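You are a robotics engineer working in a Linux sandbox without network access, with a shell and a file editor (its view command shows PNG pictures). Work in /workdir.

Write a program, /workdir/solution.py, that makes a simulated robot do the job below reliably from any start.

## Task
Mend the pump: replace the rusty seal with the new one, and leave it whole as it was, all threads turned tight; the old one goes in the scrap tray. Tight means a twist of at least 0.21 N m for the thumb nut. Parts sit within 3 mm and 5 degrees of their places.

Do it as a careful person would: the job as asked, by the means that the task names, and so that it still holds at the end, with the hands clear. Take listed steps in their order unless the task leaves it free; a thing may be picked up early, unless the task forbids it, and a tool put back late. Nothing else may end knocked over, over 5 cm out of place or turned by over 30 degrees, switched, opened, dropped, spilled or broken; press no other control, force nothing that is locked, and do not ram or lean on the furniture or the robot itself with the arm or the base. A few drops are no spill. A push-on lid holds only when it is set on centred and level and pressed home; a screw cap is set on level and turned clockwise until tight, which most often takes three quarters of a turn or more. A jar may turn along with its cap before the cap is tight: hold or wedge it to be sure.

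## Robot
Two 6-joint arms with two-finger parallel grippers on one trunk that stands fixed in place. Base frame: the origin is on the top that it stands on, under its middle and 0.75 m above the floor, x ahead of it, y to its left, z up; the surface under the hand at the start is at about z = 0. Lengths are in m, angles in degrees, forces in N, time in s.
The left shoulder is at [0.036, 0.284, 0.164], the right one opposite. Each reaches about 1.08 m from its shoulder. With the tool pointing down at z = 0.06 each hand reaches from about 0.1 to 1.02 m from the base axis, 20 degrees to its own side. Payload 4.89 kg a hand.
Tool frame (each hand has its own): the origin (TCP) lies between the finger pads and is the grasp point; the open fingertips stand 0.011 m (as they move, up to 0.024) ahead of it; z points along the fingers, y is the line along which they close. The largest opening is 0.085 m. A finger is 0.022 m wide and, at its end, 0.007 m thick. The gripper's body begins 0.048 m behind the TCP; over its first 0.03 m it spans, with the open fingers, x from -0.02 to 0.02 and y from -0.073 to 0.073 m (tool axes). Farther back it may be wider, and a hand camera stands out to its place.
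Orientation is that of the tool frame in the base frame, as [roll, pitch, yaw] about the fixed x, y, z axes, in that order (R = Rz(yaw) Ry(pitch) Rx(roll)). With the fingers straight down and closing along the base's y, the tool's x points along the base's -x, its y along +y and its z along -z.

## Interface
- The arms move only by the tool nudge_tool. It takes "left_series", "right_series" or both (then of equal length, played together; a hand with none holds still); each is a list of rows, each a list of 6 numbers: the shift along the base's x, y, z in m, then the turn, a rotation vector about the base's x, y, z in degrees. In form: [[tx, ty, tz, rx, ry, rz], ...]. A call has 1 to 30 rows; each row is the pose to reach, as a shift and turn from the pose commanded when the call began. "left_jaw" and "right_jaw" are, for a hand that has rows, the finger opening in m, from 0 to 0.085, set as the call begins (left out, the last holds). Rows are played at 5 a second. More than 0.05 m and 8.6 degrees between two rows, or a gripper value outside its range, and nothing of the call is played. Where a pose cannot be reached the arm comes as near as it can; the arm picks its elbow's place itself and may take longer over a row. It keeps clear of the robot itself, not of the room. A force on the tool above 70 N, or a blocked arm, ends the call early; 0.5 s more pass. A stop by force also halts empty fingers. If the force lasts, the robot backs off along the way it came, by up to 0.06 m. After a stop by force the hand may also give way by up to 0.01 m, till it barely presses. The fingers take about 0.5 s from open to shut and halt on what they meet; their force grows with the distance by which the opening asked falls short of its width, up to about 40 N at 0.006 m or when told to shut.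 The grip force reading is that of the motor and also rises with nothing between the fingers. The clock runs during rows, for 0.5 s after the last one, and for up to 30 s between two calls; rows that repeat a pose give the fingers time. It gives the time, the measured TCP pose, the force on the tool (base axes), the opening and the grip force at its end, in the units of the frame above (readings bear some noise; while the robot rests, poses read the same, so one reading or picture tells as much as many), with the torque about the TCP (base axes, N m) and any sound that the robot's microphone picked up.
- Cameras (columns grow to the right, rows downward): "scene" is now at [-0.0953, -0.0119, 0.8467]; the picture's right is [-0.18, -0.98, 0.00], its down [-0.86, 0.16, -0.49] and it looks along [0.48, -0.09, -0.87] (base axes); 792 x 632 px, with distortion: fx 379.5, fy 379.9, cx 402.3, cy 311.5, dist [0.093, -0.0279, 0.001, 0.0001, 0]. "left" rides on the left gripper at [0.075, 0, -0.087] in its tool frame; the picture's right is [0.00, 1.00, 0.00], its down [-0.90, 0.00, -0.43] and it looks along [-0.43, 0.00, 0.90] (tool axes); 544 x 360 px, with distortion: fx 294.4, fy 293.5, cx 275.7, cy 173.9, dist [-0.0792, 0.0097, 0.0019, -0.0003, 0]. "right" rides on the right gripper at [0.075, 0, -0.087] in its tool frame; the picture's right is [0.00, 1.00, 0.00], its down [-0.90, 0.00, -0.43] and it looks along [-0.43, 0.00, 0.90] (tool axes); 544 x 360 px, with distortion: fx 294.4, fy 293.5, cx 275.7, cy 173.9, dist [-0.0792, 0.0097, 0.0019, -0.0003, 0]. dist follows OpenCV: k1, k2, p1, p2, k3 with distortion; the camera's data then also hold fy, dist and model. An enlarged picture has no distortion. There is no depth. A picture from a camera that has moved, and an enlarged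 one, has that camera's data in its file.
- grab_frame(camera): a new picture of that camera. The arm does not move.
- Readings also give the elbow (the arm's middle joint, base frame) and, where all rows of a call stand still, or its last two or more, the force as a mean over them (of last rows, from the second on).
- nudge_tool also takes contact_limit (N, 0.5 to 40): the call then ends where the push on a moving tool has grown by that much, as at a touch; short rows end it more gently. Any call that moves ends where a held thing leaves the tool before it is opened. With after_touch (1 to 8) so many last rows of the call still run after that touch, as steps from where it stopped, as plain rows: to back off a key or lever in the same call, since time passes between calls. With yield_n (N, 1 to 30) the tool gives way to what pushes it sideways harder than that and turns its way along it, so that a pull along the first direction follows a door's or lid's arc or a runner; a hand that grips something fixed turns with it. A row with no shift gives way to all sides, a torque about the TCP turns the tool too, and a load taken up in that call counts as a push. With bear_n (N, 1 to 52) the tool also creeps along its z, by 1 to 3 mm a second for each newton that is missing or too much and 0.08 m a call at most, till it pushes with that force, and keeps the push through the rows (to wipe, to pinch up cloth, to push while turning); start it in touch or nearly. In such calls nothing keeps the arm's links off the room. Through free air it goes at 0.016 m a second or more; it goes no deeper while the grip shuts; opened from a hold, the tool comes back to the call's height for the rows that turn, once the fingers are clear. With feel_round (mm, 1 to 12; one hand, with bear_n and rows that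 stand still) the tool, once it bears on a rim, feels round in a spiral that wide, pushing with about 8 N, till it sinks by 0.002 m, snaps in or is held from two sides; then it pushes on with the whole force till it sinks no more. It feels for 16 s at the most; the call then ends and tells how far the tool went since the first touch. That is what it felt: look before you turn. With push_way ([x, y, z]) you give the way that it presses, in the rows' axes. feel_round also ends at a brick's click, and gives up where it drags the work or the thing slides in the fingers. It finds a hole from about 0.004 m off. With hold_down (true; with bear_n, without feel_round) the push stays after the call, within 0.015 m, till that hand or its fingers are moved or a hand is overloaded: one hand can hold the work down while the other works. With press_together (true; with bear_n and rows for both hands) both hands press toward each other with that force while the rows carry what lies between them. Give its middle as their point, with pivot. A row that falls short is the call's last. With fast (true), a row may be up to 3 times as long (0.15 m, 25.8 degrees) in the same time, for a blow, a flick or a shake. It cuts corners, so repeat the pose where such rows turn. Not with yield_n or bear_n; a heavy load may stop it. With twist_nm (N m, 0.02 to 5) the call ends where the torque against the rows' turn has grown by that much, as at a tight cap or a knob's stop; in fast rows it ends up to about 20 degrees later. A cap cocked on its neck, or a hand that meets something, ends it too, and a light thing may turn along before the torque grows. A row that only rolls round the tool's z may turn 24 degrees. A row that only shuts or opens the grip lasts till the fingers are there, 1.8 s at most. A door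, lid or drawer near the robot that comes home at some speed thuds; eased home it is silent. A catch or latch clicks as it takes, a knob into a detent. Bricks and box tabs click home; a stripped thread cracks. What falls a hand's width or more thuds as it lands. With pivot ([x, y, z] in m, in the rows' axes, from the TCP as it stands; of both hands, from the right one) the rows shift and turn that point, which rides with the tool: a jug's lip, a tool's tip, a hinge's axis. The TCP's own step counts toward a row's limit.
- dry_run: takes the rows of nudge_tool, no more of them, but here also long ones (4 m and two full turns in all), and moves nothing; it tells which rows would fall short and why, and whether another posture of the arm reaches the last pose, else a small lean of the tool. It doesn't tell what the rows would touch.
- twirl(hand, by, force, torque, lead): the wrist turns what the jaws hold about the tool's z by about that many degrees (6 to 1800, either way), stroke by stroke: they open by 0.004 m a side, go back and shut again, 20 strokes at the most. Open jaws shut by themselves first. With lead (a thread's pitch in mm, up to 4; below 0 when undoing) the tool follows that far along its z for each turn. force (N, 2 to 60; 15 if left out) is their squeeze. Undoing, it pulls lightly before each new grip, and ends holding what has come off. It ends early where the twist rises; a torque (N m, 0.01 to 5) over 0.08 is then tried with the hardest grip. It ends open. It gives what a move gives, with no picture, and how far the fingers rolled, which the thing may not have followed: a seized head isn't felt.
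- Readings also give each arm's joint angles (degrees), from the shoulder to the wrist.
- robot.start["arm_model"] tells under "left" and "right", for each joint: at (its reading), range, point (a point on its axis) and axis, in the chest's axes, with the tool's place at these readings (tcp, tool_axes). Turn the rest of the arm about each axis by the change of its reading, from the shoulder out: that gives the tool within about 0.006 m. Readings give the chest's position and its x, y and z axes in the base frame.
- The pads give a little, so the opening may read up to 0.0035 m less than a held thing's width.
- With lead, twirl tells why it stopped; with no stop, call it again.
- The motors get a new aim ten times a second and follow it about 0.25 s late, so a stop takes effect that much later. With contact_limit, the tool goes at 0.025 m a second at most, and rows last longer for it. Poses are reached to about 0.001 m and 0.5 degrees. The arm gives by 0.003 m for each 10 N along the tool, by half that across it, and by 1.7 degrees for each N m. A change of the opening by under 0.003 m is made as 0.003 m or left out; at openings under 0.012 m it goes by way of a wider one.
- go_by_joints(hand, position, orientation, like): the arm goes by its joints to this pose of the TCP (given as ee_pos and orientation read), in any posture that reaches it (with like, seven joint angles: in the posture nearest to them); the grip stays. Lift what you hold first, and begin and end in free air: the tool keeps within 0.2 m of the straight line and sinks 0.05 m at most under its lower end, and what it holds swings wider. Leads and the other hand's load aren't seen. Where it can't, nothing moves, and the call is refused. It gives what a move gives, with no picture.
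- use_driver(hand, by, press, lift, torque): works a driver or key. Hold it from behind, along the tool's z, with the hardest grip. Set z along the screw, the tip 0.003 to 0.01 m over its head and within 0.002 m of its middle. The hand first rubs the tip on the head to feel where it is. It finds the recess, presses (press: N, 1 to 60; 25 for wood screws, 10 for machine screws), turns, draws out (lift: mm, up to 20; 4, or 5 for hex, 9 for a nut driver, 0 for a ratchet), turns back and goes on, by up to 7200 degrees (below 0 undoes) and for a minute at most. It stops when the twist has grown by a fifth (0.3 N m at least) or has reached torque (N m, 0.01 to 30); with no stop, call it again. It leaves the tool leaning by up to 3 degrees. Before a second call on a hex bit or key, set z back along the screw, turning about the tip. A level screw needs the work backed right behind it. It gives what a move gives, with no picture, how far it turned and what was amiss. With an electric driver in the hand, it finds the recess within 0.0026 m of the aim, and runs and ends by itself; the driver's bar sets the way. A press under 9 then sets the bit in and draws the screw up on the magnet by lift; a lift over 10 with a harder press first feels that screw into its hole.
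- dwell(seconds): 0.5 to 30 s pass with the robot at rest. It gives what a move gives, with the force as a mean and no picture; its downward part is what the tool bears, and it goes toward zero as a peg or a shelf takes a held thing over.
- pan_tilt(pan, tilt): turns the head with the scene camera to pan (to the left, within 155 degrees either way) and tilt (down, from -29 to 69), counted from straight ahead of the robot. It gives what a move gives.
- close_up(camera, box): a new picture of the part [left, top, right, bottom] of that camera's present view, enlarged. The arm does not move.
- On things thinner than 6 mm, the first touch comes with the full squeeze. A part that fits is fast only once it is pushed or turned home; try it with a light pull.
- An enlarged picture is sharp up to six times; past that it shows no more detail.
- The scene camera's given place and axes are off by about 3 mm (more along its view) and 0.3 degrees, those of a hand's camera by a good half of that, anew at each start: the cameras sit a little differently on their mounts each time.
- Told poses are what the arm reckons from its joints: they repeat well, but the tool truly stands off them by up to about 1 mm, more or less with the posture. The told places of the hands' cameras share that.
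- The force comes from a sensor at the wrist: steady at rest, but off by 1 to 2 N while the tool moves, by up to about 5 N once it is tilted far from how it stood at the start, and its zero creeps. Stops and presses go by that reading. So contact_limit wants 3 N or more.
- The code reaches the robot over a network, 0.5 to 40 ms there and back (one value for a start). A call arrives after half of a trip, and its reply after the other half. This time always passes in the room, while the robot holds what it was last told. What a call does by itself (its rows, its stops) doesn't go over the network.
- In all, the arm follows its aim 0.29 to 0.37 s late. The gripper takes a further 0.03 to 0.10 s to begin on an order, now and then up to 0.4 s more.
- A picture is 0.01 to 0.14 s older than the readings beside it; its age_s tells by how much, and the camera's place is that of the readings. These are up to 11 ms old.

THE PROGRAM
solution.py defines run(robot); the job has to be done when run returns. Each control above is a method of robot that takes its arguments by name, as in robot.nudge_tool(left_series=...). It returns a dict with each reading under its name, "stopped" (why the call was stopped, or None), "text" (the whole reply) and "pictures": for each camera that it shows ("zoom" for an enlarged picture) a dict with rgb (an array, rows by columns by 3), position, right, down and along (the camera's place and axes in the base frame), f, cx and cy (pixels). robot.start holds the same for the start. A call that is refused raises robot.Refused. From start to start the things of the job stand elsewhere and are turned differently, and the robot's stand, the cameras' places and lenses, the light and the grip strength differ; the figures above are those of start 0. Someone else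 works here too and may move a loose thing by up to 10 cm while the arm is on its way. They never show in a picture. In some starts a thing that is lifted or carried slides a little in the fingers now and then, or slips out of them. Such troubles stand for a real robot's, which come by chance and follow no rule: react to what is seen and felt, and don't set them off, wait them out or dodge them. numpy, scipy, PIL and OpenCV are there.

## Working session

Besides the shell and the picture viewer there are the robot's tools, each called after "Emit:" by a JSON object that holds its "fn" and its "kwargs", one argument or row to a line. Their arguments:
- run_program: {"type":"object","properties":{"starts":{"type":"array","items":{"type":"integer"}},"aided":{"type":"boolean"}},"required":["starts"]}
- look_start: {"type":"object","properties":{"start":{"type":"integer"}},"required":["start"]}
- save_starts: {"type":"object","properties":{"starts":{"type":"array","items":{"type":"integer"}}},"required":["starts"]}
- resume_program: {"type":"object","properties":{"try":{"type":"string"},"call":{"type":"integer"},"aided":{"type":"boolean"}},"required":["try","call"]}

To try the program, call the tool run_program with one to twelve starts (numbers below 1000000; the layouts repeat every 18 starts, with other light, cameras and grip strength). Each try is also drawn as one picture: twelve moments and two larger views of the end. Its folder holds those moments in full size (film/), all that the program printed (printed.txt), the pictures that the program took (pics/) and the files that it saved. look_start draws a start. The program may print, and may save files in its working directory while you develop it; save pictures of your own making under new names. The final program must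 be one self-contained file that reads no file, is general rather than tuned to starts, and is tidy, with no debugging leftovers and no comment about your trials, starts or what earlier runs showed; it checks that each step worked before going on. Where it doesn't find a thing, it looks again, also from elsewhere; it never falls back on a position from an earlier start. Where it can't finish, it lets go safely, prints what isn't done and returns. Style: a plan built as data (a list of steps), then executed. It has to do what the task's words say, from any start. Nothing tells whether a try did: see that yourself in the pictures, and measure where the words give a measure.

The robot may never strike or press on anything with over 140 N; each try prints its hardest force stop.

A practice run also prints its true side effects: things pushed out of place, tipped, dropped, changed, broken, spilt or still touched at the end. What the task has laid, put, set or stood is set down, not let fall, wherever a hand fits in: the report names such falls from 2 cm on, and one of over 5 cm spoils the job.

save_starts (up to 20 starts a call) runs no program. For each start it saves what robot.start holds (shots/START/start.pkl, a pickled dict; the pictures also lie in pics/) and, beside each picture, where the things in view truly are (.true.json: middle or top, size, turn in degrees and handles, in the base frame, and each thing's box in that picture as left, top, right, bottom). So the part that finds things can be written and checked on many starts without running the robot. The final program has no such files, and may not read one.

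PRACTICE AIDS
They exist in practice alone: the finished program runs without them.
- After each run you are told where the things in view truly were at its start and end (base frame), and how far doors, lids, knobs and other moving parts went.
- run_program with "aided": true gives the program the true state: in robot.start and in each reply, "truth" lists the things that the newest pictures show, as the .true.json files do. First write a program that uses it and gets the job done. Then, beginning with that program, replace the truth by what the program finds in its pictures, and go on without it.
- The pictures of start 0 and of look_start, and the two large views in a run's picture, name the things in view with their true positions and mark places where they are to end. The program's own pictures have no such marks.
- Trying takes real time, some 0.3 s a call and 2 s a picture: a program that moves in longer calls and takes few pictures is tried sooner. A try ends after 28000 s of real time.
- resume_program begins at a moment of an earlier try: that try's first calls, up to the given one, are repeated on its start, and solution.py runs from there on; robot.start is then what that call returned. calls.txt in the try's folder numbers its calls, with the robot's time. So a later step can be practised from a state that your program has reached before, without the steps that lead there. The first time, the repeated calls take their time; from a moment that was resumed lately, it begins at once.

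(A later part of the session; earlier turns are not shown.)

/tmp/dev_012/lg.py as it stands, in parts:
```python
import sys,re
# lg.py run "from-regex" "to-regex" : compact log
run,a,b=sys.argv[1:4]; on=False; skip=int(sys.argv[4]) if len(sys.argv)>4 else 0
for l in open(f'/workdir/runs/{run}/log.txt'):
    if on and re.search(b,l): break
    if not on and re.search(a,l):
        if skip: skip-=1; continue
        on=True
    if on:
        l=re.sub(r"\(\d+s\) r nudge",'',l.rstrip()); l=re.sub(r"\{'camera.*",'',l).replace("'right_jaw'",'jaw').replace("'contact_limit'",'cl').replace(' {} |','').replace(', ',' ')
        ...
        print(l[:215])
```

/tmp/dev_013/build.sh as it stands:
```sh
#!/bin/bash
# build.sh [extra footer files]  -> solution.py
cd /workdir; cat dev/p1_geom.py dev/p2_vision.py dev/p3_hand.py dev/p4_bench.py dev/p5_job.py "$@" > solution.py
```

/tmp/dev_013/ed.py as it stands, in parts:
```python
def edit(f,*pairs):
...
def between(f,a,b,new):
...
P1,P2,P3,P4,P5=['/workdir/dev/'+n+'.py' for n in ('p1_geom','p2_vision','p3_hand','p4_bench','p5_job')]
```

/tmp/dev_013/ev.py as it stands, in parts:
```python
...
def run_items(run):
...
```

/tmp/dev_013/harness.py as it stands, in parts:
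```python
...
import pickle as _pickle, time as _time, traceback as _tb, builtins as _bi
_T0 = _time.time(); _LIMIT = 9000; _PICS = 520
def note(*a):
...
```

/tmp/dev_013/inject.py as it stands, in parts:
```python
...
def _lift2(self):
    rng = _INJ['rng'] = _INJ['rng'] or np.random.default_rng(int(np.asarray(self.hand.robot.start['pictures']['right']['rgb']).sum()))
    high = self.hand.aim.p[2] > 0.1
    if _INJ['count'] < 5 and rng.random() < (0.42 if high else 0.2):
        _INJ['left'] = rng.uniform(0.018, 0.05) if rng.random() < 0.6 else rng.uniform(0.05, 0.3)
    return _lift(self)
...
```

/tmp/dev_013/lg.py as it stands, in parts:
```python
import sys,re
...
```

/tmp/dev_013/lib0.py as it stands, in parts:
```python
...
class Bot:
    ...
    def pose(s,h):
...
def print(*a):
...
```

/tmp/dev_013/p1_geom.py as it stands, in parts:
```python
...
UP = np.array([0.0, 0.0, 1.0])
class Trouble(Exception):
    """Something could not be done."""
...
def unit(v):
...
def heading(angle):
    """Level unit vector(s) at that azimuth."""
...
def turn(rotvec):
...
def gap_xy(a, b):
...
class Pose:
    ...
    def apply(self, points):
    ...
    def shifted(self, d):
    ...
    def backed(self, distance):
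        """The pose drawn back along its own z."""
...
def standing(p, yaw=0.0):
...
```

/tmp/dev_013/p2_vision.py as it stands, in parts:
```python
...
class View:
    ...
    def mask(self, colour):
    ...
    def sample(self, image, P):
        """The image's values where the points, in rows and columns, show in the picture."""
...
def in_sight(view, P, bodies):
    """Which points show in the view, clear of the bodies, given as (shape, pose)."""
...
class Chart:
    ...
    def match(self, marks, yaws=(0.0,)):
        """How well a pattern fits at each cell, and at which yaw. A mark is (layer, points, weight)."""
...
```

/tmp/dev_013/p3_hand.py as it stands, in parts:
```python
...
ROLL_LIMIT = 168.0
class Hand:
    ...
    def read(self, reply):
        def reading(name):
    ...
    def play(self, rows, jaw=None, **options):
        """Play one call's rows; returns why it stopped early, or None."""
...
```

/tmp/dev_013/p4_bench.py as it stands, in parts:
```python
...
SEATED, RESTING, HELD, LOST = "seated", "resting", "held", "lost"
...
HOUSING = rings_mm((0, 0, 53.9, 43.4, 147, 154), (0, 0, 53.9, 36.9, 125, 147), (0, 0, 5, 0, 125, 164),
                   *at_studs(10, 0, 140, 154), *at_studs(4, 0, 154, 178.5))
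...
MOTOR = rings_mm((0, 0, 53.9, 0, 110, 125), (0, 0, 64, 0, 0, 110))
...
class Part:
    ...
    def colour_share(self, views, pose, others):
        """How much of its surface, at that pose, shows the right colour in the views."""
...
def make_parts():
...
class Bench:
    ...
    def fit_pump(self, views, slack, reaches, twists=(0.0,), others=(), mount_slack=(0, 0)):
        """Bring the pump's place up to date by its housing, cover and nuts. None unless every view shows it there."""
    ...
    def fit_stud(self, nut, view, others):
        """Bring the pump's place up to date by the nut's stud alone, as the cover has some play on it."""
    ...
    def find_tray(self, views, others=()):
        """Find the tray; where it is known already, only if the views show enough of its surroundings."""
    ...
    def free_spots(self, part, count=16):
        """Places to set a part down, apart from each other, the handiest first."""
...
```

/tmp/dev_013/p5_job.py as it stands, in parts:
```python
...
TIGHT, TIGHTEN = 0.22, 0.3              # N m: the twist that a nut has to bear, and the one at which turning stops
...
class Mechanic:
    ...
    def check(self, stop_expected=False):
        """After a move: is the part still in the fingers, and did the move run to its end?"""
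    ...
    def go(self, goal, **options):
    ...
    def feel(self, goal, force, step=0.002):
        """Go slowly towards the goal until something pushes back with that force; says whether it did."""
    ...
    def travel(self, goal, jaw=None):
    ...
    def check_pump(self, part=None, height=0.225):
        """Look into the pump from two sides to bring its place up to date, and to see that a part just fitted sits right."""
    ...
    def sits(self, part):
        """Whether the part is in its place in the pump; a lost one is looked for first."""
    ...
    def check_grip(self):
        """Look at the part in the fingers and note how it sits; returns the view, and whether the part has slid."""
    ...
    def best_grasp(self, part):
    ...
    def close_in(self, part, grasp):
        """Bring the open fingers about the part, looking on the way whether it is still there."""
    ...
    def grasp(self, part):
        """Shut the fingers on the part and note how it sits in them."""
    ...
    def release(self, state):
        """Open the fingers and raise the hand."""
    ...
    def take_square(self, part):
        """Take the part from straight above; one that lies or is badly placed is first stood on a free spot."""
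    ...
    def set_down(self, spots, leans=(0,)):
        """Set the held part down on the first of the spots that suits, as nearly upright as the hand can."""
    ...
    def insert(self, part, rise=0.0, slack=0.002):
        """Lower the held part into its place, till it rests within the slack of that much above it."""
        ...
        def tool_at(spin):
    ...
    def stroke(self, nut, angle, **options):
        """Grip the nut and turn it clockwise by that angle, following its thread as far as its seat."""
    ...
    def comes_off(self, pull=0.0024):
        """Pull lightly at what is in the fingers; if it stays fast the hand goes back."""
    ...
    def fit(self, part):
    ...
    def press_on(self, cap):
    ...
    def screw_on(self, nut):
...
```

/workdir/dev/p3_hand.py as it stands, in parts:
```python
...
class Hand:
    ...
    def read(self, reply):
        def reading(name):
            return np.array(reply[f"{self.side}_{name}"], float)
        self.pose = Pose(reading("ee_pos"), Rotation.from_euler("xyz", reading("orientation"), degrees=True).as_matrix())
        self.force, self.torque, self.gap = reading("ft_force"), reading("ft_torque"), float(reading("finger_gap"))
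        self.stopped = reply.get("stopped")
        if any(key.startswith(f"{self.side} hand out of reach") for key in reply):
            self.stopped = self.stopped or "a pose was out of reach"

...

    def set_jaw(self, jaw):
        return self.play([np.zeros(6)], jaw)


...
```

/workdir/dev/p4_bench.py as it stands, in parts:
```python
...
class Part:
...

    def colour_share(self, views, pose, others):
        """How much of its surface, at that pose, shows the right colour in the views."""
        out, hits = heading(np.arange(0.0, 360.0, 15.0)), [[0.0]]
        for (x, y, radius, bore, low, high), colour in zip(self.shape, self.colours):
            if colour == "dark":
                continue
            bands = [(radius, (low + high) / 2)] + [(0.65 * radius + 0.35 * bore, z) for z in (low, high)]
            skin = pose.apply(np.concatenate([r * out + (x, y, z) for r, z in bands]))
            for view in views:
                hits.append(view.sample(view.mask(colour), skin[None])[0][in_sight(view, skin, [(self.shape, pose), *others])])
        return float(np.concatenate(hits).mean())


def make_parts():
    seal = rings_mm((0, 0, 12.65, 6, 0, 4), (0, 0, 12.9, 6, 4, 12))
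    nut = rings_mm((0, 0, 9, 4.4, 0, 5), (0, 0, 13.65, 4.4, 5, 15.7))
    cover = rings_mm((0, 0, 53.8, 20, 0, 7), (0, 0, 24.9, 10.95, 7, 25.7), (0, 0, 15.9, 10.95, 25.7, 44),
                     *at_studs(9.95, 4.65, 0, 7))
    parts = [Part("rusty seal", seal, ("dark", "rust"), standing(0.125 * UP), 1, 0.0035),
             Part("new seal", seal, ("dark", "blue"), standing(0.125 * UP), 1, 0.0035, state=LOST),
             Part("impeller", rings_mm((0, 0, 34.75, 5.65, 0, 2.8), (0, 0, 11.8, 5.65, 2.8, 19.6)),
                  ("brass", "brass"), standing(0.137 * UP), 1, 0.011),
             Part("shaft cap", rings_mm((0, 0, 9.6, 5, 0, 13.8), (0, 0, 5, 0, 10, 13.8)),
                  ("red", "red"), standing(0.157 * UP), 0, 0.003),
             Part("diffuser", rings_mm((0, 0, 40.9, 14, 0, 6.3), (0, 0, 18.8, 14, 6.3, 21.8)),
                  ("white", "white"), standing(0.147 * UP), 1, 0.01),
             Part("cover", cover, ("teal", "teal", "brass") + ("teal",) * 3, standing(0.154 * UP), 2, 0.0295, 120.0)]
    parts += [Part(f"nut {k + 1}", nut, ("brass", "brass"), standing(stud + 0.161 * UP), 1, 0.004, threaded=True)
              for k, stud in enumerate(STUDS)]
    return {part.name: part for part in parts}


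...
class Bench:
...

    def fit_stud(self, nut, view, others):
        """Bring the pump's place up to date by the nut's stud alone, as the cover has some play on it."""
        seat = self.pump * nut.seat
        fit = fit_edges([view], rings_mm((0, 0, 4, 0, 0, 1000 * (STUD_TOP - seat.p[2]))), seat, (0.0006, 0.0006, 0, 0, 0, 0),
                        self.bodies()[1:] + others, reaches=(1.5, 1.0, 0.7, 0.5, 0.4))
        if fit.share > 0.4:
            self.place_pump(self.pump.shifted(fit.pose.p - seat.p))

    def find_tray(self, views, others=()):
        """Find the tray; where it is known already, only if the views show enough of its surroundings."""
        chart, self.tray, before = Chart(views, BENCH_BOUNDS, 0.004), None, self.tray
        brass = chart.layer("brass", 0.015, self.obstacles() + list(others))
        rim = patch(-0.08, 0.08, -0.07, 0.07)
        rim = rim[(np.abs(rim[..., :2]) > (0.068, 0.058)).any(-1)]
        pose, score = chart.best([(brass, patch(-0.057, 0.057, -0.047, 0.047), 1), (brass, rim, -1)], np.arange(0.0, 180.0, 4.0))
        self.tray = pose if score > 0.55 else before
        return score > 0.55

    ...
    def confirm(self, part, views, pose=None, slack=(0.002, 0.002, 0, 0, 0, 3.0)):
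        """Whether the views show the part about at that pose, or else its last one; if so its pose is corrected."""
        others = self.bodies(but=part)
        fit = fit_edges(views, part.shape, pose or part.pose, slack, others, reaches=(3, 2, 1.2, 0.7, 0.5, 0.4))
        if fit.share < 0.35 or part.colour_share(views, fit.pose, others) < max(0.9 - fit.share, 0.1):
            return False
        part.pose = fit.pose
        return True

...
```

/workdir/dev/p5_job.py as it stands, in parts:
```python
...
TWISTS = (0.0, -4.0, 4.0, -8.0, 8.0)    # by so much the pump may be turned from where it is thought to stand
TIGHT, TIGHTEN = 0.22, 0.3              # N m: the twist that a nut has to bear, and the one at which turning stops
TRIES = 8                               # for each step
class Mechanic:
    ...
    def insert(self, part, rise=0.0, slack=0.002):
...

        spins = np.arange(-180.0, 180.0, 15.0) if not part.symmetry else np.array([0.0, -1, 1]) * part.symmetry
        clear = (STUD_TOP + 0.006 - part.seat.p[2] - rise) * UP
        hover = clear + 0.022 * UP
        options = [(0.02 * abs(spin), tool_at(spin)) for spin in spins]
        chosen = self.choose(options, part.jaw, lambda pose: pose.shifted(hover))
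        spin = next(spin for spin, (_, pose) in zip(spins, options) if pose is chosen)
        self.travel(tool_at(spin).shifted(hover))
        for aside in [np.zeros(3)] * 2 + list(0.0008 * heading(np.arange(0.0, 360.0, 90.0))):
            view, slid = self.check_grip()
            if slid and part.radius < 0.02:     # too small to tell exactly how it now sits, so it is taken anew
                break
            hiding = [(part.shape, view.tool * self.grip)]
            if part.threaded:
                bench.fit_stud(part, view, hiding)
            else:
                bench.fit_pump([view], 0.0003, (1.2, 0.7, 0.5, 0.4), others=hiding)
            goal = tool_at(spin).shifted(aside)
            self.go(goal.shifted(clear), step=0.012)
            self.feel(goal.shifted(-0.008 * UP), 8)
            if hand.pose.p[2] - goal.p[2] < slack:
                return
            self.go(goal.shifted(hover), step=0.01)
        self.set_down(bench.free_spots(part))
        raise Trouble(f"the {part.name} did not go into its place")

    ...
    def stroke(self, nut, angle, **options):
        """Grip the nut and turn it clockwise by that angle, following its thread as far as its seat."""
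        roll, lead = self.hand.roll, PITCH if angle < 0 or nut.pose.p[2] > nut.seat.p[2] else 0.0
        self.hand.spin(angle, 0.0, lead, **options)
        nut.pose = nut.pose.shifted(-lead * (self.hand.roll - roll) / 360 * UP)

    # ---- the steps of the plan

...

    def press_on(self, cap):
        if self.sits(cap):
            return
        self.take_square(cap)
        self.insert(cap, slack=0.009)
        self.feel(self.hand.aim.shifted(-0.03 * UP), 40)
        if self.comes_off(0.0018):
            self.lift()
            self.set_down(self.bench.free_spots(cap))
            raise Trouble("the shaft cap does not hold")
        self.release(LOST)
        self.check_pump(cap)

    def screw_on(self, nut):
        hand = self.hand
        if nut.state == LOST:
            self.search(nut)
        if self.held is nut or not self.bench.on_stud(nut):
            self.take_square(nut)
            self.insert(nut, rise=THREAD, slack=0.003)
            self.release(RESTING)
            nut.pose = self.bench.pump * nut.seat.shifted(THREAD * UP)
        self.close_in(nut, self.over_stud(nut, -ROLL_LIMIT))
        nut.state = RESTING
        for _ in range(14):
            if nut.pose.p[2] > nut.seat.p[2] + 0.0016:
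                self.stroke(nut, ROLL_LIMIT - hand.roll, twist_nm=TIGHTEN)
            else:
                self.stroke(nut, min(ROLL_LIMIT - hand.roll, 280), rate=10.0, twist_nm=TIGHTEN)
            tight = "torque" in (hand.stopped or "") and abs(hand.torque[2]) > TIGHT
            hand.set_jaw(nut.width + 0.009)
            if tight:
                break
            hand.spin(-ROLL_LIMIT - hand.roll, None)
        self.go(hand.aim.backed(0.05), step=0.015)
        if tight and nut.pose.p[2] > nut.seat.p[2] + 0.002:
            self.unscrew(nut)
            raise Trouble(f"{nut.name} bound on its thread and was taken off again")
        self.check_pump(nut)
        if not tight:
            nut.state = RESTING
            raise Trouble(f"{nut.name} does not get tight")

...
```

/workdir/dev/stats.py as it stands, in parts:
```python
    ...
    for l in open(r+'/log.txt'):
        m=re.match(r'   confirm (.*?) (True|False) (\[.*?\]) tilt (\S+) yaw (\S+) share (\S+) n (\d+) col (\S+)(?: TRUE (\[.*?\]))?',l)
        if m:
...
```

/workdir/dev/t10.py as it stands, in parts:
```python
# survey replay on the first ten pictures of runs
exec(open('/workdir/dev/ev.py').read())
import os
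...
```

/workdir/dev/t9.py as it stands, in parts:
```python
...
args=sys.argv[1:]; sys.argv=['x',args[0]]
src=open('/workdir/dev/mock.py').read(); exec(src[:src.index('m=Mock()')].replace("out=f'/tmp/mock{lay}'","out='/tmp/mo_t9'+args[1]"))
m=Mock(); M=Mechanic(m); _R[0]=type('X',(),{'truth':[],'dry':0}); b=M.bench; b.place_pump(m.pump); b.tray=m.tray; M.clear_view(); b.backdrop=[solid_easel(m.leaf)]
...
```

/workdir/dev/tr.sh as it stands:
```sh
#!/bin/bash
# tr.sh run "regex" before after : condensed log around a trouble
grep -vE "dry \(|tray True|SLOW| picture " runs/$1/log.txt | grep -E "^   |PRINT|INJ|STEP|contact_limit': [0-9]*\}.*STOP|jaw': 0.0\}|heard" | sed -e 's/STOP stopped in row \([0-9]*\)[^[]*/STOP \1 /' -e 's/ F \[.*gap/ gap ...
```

```bash
cd /workdir; cat dev/ed.py; cat > /tmp/e.py <<'E'
exec(open('/workdir/dev/ed.py').read())
between(P4,'    def colour_share(','\n\ndef make_parts','''    def colour_share(self, views, pose, others):
        """How much of its surface, as the views show it at that pose, has the right colour."""
        out, right, shown = heading(np.arange(0.0, 360.0, 15.0)), 0.0, 1e-12
        for (x, y, radius, bore, low, high), colour in zip(self.shape, self.colours):
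            face, wide = 0.65 * radius + 0.35 * bore, radius - bore
            for r, z, normal in ((radius, (low + high) / 2, (high - low) * out), (face, low, -wide * UP), (face, high, wide * UP)):
                skin = pose.apply(r * out + (x, y, z))
                for view in views if colour != "dark" else []:
                    area = r * np.maximum((normal @ pose.R.T * unit(view.camera.p - skin)).sum(-1), 0)
                    area *= in_sight(view, skin, [(self.shape, pose), *others])
                    right, shown = right + area @ view.sample(view.mask(colour), skin[None])[0], shown + area.sum()
        return float(right / shown)
''')
between(P4,'    def fit_stud(','    def find_tray(','')
edit(P4,('max(0.9 - fit.share, 0.1)','max(0.9 - 1.2 * fit.share, 0.1)'))
edit(P3,('''    def set_jaw(self, jaw):''','''    def bear(self, force, **options):
        """Push along the tool with that force for a moment."""
        self.play([np.zeros(6)] * 2, bear_n=force, **options)
        self.aim = self.pose

    def set_jaw(self, jaw):'''))
between(P5,'        for aside in [np.zeros(3)] * 2','        self.set_down(bench.free_spots(part))\n        raise Trouble(f"the {part.name} did not go','''        for _ in range(3):
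            view, slid = self.check_grip()
            if slid and part.radius < 0.02:     # too small to tell exactly how it now sits, so it is taken anew
                break
            bench.fit_pump([view], 0.0003, (1.2, 0.7, 0.5, 0.4), others=[(part.shape, view.tool * self.grip)])
            goal = tool_at(spin)
            self.go(goal.shifted(clear), step=0.012)
            self.feel(goal.shifted(-0.008 * UP), 8)
            for search in ({}, {"feel_round": 3}):
                if hand.pose.p[2] > goal.p[2] + slack:
                    hand.bear(8, **search)
                    self.check(stop_expected=True)
            if hand.pose.p[2] < goal.p[2] + slack:
                return
            self.go(hand.aim.shifted((goal.p + hover - hand.aim.p)[2] * UP), step=0.01)
''')
between(P5,'    def press_on(','    def screw_on(','''    def press_on(self, cap):
        """Slip the cap on the shaft, press it home with the shut fingers and try it with a light pull."""
        if not self.sits(cap):
            self.take_square(cap)
            self.insert(cap, slack=0.0035)
            self.release(LOST)
        top = self.best_grasp(cap).backed(cap.height - cap.tips)
        self.travel(top.backed(0.015), jaw=0.0)
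        self.feel(top.backed(-0.025), 40)
        self.go(top.backed(0.03))
        self.check_pump(cap)
        self.close_in(cap, self.best_grasp(cap))
        self.grasp(cap)
        loose = self.comes_off(0.002)
        self.release(SEATED)
        if loose:
            raise Trouble("the shaft cap does not hold")

''')
edit(P5,('''        for _ in range(14):
            if nut.pose.p[2] > nut.seat.p[2] + 0.0016:
                self.stroke(nut, ROLL_LIMIT - hand.roll, twist_nm=TIGHTEN)
            else:
                self.stroke(nut, min(ROLL_LIMIT - hand.roll, 280), rate=10.0, twist_nm=TIGHTEN)
            tight = "torque" in (hand.stopped or "") and abs(hand.torque[2]) > TIGHT
''','''        for _ in range(14):
            if nut.pose.p[2] > nut.seat.p[2] + 0.0016:
                turned = self.stroke(nut, ROLL_LIMIT - hand.roll, twist_nm=TIGHT)
            else:
                turned = self.stroke(nut, min(ROLL_LIMIT - hand.roll, 280), rate=10.0, twist_nm=TIGHT)
            tight = "torque" in (hand.stopped or "") and turned < 45
'''),
('''TIGHT, TIGHTEN = 0.22, 0.3              # N m: the twist that a nut has to bear, and the one at which turning stops''',
 '''TIGHT = 0.3                             # N m: a nut is tight when it bears this twist from the start of a stroke'''),
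('''following its thread as far as its seat."""''','''following its thread; returns how far it went."""'''),
('''        nut.pose = nut.pose.shifted(-lead * (self.hand.roll - roll) / 360 * UP)
''','''        nut.pose = nut.pose.shifted(-lead * (self.hand.roll - roll) / 360 * UP)
        return self.hand.roll - roll
'''))
edit(P3,('''        self.force, self.torque, self.gap = reading("ft_force"), reading("ft_torque"), float(reading("finger_gap"))''','''        self.force, self.gap = reading("ft_force"), float(reading("finger_gap"))'''))
E
python3 /tmp/e.py; sed -i '/fit_stud/d' dev/trace.py; grep -n "bear_n\|feel_round\|twist_nm\|heard\|cap" dev/mock.py | head -30; wc -l dev/mock.py
```

```text
def edit(f,*pairs):
    s=open(f).read()
    for a,b in pairs:
        assert s.count(a)==1,(f,a,s.count(a))
        s=s.replace(a,b)
    open(f,'w').write(s)
def between(f,a,b,new):
    s=open(f).read(); i=s.index(a); j=s.index(b,i); open(f,'w').write(s[:i]+new+s[j:])
P1,P2,P3,P4,P5=['/workdir/dev/'+n+'.py' for n in ('p1_geom','p2_vision','p3_hand','p4_bench','p5_job')]
39:            q.pose=s.pump*q.seat; q.quads=ring_quads(q.shape,q.colours); q.fast='nut' in q.name or 'cap' in q.name; q.turned=0
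71:    def nudge_tool(s,left_series=None,right_series=None,right_jaw=None,contact_limit=None,twist_nm=None):
91:                        s.held,s.gap,s.grip=q,q.width,T.inverse()*q.pose; s.z0=T.p[2]; s.lifts[q.name]=s.lifts.get(q.name,0)+(not q.fast or 'cap' in q.name)
104:                    if q.turned<-25 and twist_nm: stop='the torque grew'; s.T[2]=-.4; break
108:                if 'cap' in q.name and s.F[2]<-20: q.fast=False
111:            if 'cap' in q.name and s.F[2]>25 and new.p[2]>0.1: q.fast=True
125 dev/mock.py
```

```bash
cd /workdir; sed -n 66,125p dev/mock.py
```

```text
            return q.seat.p[2] if gap_xy(pose.p,s.pump.p)<(0.0012 if q.symmetry else 0.002) else 0.17
        return 0.004 if (np.abs(s.tray.inverse().apply(pose.p)[:2])<(.055,.045)).all() else 0.0
    def rest(s,q,tilt=None):
        a=q.pose.R[:,2]; t=q.pose.tilt if tilt is None else tilt; h=unit(at_height(a,0)) if tilt is None else heading(rng.uniform(0,360))
        c=q.centre; R=swing(a,UP if t<50 else h if t<130 else -UP)@q.pose.R; q.pose=Pose(c-R@q.middle,R); q.pose=q.pose.shifted((s.support(q,q.pose)-q.lowest(q.pose))*UP)
    def nudge_tool(s,left_series=None,right_series=None,right_jaw=None,contact_limit=None,twist_nm=None):
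        h='left' if left_series else 'right'; rows=np.array(left_series or right_series); assert 1<=len(rows)<=30; a0=s.aim[h]; prev=a0; stop=None
        for r in rows:
            P=Pose(a0.p+r[:3],turn(r[3:])@a0.R); d=turn_between(prev.R,P.R)
            assert np.linalg.norm(P.p-prev.p)<=0.05 and (np.linalg.norm(d)<=8.6 or np.linalg.norm(d)<=24 and np.linalg.norm(np.cross(d,P.R[:,2]))<0.1),(r,d); prev=P
        if right_jaw is not None:
            T=s.pose['right']
            if right_jaw>0.01:
                if s.held:
                    q,s.held=s.held,None
                    if not q.fast:
                        z=q.lowest(q.pose); s.rest(q)
                        if z-q.lowest(q.pose)>0.01: note('MOCK fall',z-q.lowest(q.pose))
                s.gap=right_jaw
            elif not s.held:
                s.gap=0
                for q in s.parts.values():
                    l=T.inverse().apply(q.pose.apply(q.shape[q.handle,4:].mean()*UP))
                    if abs(l[0])<0.01 and abs(l[1])<0.007 and 0.012<l[2]<0.027:
                        if not q.fast: q.pose=q.pose.shifted(-l[1]*T.R[:,1])
                        s.held,s.gap,s.grip=q,q.width,T.inverse()*q.pose; s.z0=T.p[2]; s.lifts[q.name]=s.lifts.get(q.name,0)+(not q.fast or 'cap' in q.name)
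        for r in rows:
            s.t+=0.2; P=Pose(a0.p+r[:3],turn(r[3:])@a0.R); roll=turn_between(s.aim[h].R,P.R)@P.R[:,2]; s.aim[h]=s.pose[h]=P; q=s.held; s.F=np.zeros(3); s.T=np.zeros(3)
            if h=='left': continue
            assert abs(ArmShape(s.start,h).roll(P))<175
            for q2 in s.parts.values():
                if q2 is not q and 'move:'+q2.name in s.events and q2.pose.p[2]<0.01 and not q and np.linalg.norm(P.p-q2.pose.p)<0.14 and s.t>100: q2.pose=q2.pose.shifted(0.09*heading(float(s.events.pop('move:'+q2.name)))); note('MOCK moved')
            if not q: continue
            new=P*s.grip
            if 'nut' in q.name and abs(roll)>9 and abs(new.p[2]-0.165)<0.006:
                if not q.fast and roll>0: q.fast,q.turned=True,2160
                if q.fast:
                    q.turned-=roll; q.pose=standing(at_height(q.pose.p,0.161+max(q.turned,0)/360*PITCH)); q.fast=q.turned<=2160
                    if q.turned<-25 and twist_nm: stop='the torque grew'; s.T[2]=-.4; break
                    continue
            if q.fast:
                s.F[2]=(q.pose.p[2]-new.p[2])/0.0003
                if 'cap' in q.name and s.F[2]<-20: q.fast=False
                else: s.pose[h]=P.shifted((q.pose.p[2]-new.p[2])*UP); continue
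            dip=max(s.support(q,new)-q.lowest(new),s.support(q,new)*(new.p[2]<0.1)-(P.apply([[x,0,tip_reach(s.gap)] for x in(-.011,.011)])[:,2].min()),0); s.F[2]=dip/0.0003; s.pose[h]=P.shifted(dip*UP); q.pose=s.pose[h]*s.grip
            if 'cap' in q.name and s.F[2]>25 and new.p[2]>0.1: q.fast=True
            if contact_limit and s.F[2]>contact_limit: stop="the commanded pose now lies on the row's line"; s.aim[h]=s.pose[h]; s.F[2]=1; break
            k=f'{q.name}:{s.lifts[q.name]}'
            if 'slide:'+k in s.events and P.p[2]>s.z0+0.06: s.grip=s.grip.shifted(np.array(eval(s.events.pop('slide:'+k)))/1000); note('MOCK slide')
            if 'drop:'+k in s.events and P.p[2]>s.z0+0.06:
                x,y,z,t=eval(s.events.pop('drop:'+k)); q.pose=standing([x,y,z]); s.rest(q,t)
                if z: q.pose=q.pose.shifted((z-q.lowest(q.pose))*UP)
                s.held=None; s.gap=0; stop='the held thing left the tool'; note('MOCK drop',q.pose.p); break
        o=dict(s.start,time=s.t,stopped=stop,text='',pictures={}); s.t+=0.5
        for g in('left','right'):
            o[g+'_ee_pos']=s.pose[g].p.round(4).tolist(); o[g+'_orientation']=Rotation.from_matrix(s.pose[g].R).as_euler('xyz',degrees=True).round(1).tolist()
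        o.update(right_ft_force=s.F.round(1).tolist(),right_ft_torque=s.T.tolist(),right_finger_gap=round(s.gap,4)); return o
m=Mock(); t0=time.time(); run(m)
_bi.print('sim %.0f s, real %.0f s, %d pictures'%(m.t,time.time()-t0,m.npic),'unused',m.events)
_bi.print(' | '.join('%s %s %s'%(q.name,_mm((m.pump*q.seat).inverse().apply(q.pose.p)),q.fast) for q in m.parts.values()))
```

```bash
cd /workdir; cat > /tmp/e.py <<'E'
exec(open('/workdir/dev/ed.py').read())
edit('/workdir/dev/mock.py',('contact_limit=None,twist_nm=None):','contact_limit=None,twist_nm=None,bear_n=None,feel_round=None):'),
("            if not q: continue\n","""            c=s.parts['shaft cap']
            if not q and s.gap==0 and gap_xy(P.p,c.pose.p)<0.004 and P.p[2]-0.024<c.pose.p[2]+c.height-0.011: c.fast=True; stop="the commanded pose now lies on the row's line"; s.aim[h]=s.pose[h]=P.shifted(0.011*UP); note('MOCK snap'); break
            if not q: continue
"""))
E
python3 /tmp/e.py; (python3 dev/mock.py 3 > /tmp/m3.txt 2>&1 &) ; cat > dev/t11.py <<'E'
exec(open('/workdir/dev/ev.py').read())
import collections
P=make_parts(); out=collections.defaultdict(list)
for run in sys.argv[1:]:
    view,items=run_items(run); pump=None
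    for k,l in items:
        m=re.match(r'   pump True (\[.*?\]) yaw (\S+)',l)
        if m: pump=standing(np.r_[eval(m[1]),0]/1000,float(m[2]))
        m=re.match(r'   confirm (.*?) (True|False) (\[.*?\]) tilt (\S+) yaw (\S+) share (\S+) n (\d+) col (\S+)',l)
        if m and float(m[6])>0.33 and (float(m[4])<2 or float(m[4])>178) and pump:
            q=P[m[1]]; pose=standing(np.array(eval(m[3]))/1000,float(m[5]))
            if float(m[4])>90: pose=Pose(pose.p,turn(np.array([180.,0,0])))
            v=view(k); c=q.colour_share([v],pose,[(HOUSING,pump),(MOTOR,pump)])
            out[re.sub(r' \d','',m[1])+(' inv' if float(m[4])>90 else '')].append((round(c-max(.9-1.2*float(m[6]),.1),2),round(c,2),float(m[8]),float(m[6]),run[-3:],k))
for k,v in out.items(): print(k,len(v),'median new %.2f old %.2f'%(np.median([x[1] for x in v]),np.median([x[2] for x in v])),sorted(v)[:3])
E
python3 dev/t11.py 013_start{109,112,114,115,116,118,124,125}; cat /tmp/m3.txt
```

```text
new seal 62 median new 0.91 old 0.76 [(-0.1, 0.0, 0.31, 0.8, '124', 10), (-0.1, 0.0, 0.39, 0.82, '115', 10), (-0.1, 0.0, 0.45, 0.91, '109', 10)]
nut 358 median new 0.98 old 0.89 [(-0.36, 0.0, 0.48, 0.45, '125', 255), (-0.26, 0.0, 0.64, 0.53, '125', 244), (0.03, 0.47, 0.39, 0.38, '125', 256)]
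cover 94 median new 0.95 old 0.82 [(0.55, 0.83, 0.69, 0.51, '125', 77), (0.59, 0.86, 0.7, 0.52, '125', 90), (0.6, 0.88, 0.69, 0.51, '125', 80)]
diffuser 112 median new 0.98 old 0.90 [(0.64, 0.74, 0.74, 0.71, '109', 178), (0.66, 0.76, 0.68, 0.75, '112', 181), (0.69, 0.79, 0.77, 0.82, '112', 79)]
shaft cap 112 median new 0.93 old 0.90 [(0.24, 0.41, 0.7, 0.61, '125', 117), (0.47, 0.57, 0.56, 0.77, '124', 156), (0.53, 0.8, 0.89, 0.52, '124', 152)]
impeller 110 median new 0.99 old 0.93 [(0.85, 0.95, 0.92, 0.74, '109', 94), (0.85, 0.95, 0.93, 0.79, '118', 110), (0.85, 0.95, 0.94, 0.74, '109', 107)]
rusty seal 72 median new 0.93 old 0.80 [(0.4, 0.5, 0.39, 0.76, '109', 222), (0.53, 0.63, 0.38, 0.75, '109', 143), (0.58, 0.68, 0.56, 0.82, '112', 229)]
nut inv 10 median new 0.99 old 0.97 [(0.61, 0.93, 0.85, 0.49, '116', 251), (0.68, 0.93, 0.86, 0.54, '118', 26), (0.69, 0.98, 0.96, 0.51, '118', 25)]
shaft cap inv 15 median new 0.67 old 0.76 [(0.07, 0.17, 0.21, 0.71, '124', 175), (0.17, 0.27, 0.36, 0.67, '124', 174), (0.24, 0.34, 0.18, 0.74, '125', 147)]
cover inv 1 median new 0.88 old 0.64 [(0.58, 0.88, 0.64, 0.5, '125', 68)]
```

```bash
cd /workdir; sed -i 's/max(0.9 - 1.2 \* fit.share, 0.1)/max(0.9 - 1.2 * fit.share, 0.05)/' dev/p4_bench.py; sleep 20; cat /tmp/m3.txt; grep -E "MOCK|PRINT" /tmp/mock3/log.txt; python3 dev/lg.py ../../tmp/mock3 "STEP press" "STEP fit the diff" | tail -32 | cut -c1-130
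```

```text
The pump is mended.
sim 1008 s, real 46 s, 149 pictures unused {}
rusty seal [-133.0, -300.0, -121.0] False | new seal [0.0, -0.0, 0.0] False | impeller [-0.1, 0.0, 0.0] False | shaft cap [0.1, -0.0, 0.0] True | diffuser [-0.1, 0.0, 0.0] False | cover [-0.1, -0.0, 0.0] False | nut 1 [0.0, -0.0, 0.0] True | nut 2 [-0.0, 0.0, 0.0] True | nut 3 [-0.1, -0.1, 0.0] True
MOCK snap
PRINT The pump is mended.
  #493 t=588 n=3 p [0.195 0.15 0.211] o[0.0 -0.0 180.0] F [0.0 0.0 0.0] T [0.0 0.0 0.0] gap 0.0192 0.1 q6 0.5
  #494 t=592 n=18 {cl: 8} | p [0.1951 0.15 0.1835] o[0.0 -0.0 179.9] F [0.0 0.0 1.0] T [0.0 0.0 0.0] gap 0.0192 0.1 q6 0.5 STOP th
  #495 t=593 n=1 {jaw: 0.0332} | p [0.1951 0.15 0.1835] o[0.0 -0.0 179.9] F [0.0 0.0 0.0] T [0.0 0.0 0.0] gap 0.0332 0.1 q6 0.5
  #496 t=594 n=5 p [0.1951 0.15 0.2435] o[0.0 -0.0 179.9] F [0.0 0.0 0.0] T [0.0 0.0 0.0] gap 0.0332 0.1 q6 0.5
   chose [195.0 150.0 183.5] yaw 180 lean 0 dry 114
  #499 t=595 n=2 {jaw: 0.0} | p [0.195 0.15 0.2093] o[0.0 0.0 180.0] F [0.0 0.0 0.0] T [0.0 0.0 0.0] gap 0 0.1 q6 0.5
MOCK snap
  #500 t=599 n=21 {cl: 40} | p [0.195 0.15 0.1936] o[0.0 0.0 180.0] F [0.0 0.0 0.0] T [0.0 0.0 0.0] gap 0 0.1 q6 0.5 STOP the comm
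  #501 t=599 n=2 p [0.195 0.15 0.2243] o[0.0 0.0 180.0] F [0.0 0.0 0.0] T [0.0 0.0 0.0] gap 0 0.1 q6 0.5
  #504 t=600 n=2 p [0.195 0.15 0.225] o[0.0 0.0 180.0] F [0.0 0.0 0.0] T [0.0 0.0 0.0] gap 0 0.1 q6 0.5
  #505 t=603 n=10 p [0.195 0.15 0.225] o[0.0 0.0 115.0] F [0.0 0.0 0.0] T [0.0 0.0 0.0] gap 0 0.1 q6 0.5
  #506 t=604 n=1 {jaw: 0.085} | p [0.195 0.15 0.225] o[0.0 0.0 115.0] F [0.0 0.0 0.0] T [0.0 0.0 0.0] gap 0.085 0.1 q6 0.5
  #510 t=608 n=18 p [0.195 0.15 0.225] o[0.0 0.0 -115.0] F [0.0 0.0 0.0] T [0.0 0.0 0.0] gap 0.085 0.1 q6 0.5
   pump True [195.0 150.0] yaw -0.00 share 0.72 worst 0.72 n 1678 views 2
   confirm shaft cap True [195.1 150.0 157.0] tilt 0.1 yaw -0.0 share 0.88 n 145 col 1.00 TRUE [0.1951 0.15 0.1639] tilt 0 yaw 0
   chose [195.0 150.0 183.5] yaw 180 lean 0 dry 120
  #514 t=609 n=3 p [0.195 0.15 0.2835] o[0.0 0.0 -115.0] F [0.0 0.0 0.0] T [0.0 0.0 0.0] gap 0.085 0.1 q6 0.5
  #515 t=611 n=10 p [0.195 0.15 0.2835] o[0.0 0.0 180.0] F [0.0 0.0 0.0] T [0.0 0.0 0.0] gap 0.085 0.1 q6 0.5
  #516 t=612 n=1 {jaw: 0.0332} | p [0.195 0.15 0.2835] o[0.0 0.0 180.0] F [0.0 0.0 0.0] T [0.0 0.0 0.0] gap 0.0332 0.1 q6 0.5
   confirm shaft cap True [195.1 150.0 157.0] tilt 0.0 yaw -0.0 share 0.84 n 75 col 1.00 TRUE [0.1951 0.15 0.1639] tilt 0 yaw 0
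  #518 t=613 n=3 p [0.1951 0.15 0.2235] o[0.0 0.0 180.0] F [0.0 0.0 0.0] T [0.0 0.0 0.0] gap 0.0332 0.1 q6 0.5
   confirm shaft cap True [195.1 150.0 157.0] tilt 0.0 yaw -0.0 share 0.88 n 73 col 1.00 TRUE [0.1951 0.15 0.1639] tilt 0 yaw 0
  #520 t=616 n=10 {cl: 6} | p [0.1951 0.15 0.1836] o[0.0 0.0 180.0] F [0.0 0.0 0.0] T [0.0 0.0 0.0] gap 0.0332 0.1 q6 0.5
   confirm shaft cap True [195.1 150.0 157.0] tilt 0.0 yaw -0.0 share 0.89 n 73 col 1.00 TRUE [0.1951 0.15 0.1639] tilt 0 yaw 0
  #522 t=616 n=1 {jaw: 0.0} | p [0.1951 0.15 0.1836] o[0.0 0.0 180.0] F [0.0 0.0 0.0] T [0.0 0.0 0.0] gap 0.0192 0.1 q6 0.5
   confirm shaft cap True [195.1 150.0 157.0] tilt 0.0 yaw -0.0 share 0.87 n 73 col 0.99 TRUE [0.1951 0.15 0.1639] tilt 0 yaw 0
   grasped shaft cap [-0.0 -0.0 26.5] tilt 180.0
  #524 t=617 n=2 p [0.1951 0.15 0.1836] o[0.0 0.0 180.0] F [0.0 0.0 0.0] T [0.0 0.0 0.0] gap 0.0192 0.1 q6 0.5
  #525 t=618 n=3 p [0.1951 0.15 0.1836] o[0.0 0.0 180.0] F [0.0 0.0 -6.7] T [0.0 0.0 0.0] gap 0.0192 0.1 q6 0.5
  #526 t=619 n=1 p [0.1951 0.15 0.1836] o[0.0 0.0 180.0] F [0.0 0.0 0.0] T [0.0 0.0 0.0] gap 0.0192 0.1 q6 0.5
  #527 t=620 n=1 {jaw: 0.0332} | p [0.1951 0.15 0.1836] o[0.0 0.0 180.0] F [0.0 0.0 0.0] T [0.0 0.0 0.0] gap 0.0332 0.1 q6 0.5
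  #528 t=621 n=5 p [0.1951 0.15 0.2436] o[0.0 0.0 180.0] F [0.0 0.0 0.0] T [0.0 0.0 0.0] gap 0.0332 0.1 q6 0.5
```

```bash
cd /workdir
sed "s/_INJ\['count'\] < 5/_INJ['count'] < 0/" dev/inject.py > dev/noinject.py; sed -i 's/_LIMIT = 9000/_LIMIT = 12000/' dev/harness.py; dev/build.sh dev/harness.py dev/trace.py dev/noinject.py; python3 -c "import ast;ast.parse(open('solution.py').read())"; df -h /workdir | tail -1
```

```text
/dev/vda        252G  4.5G   77G   6% /
```

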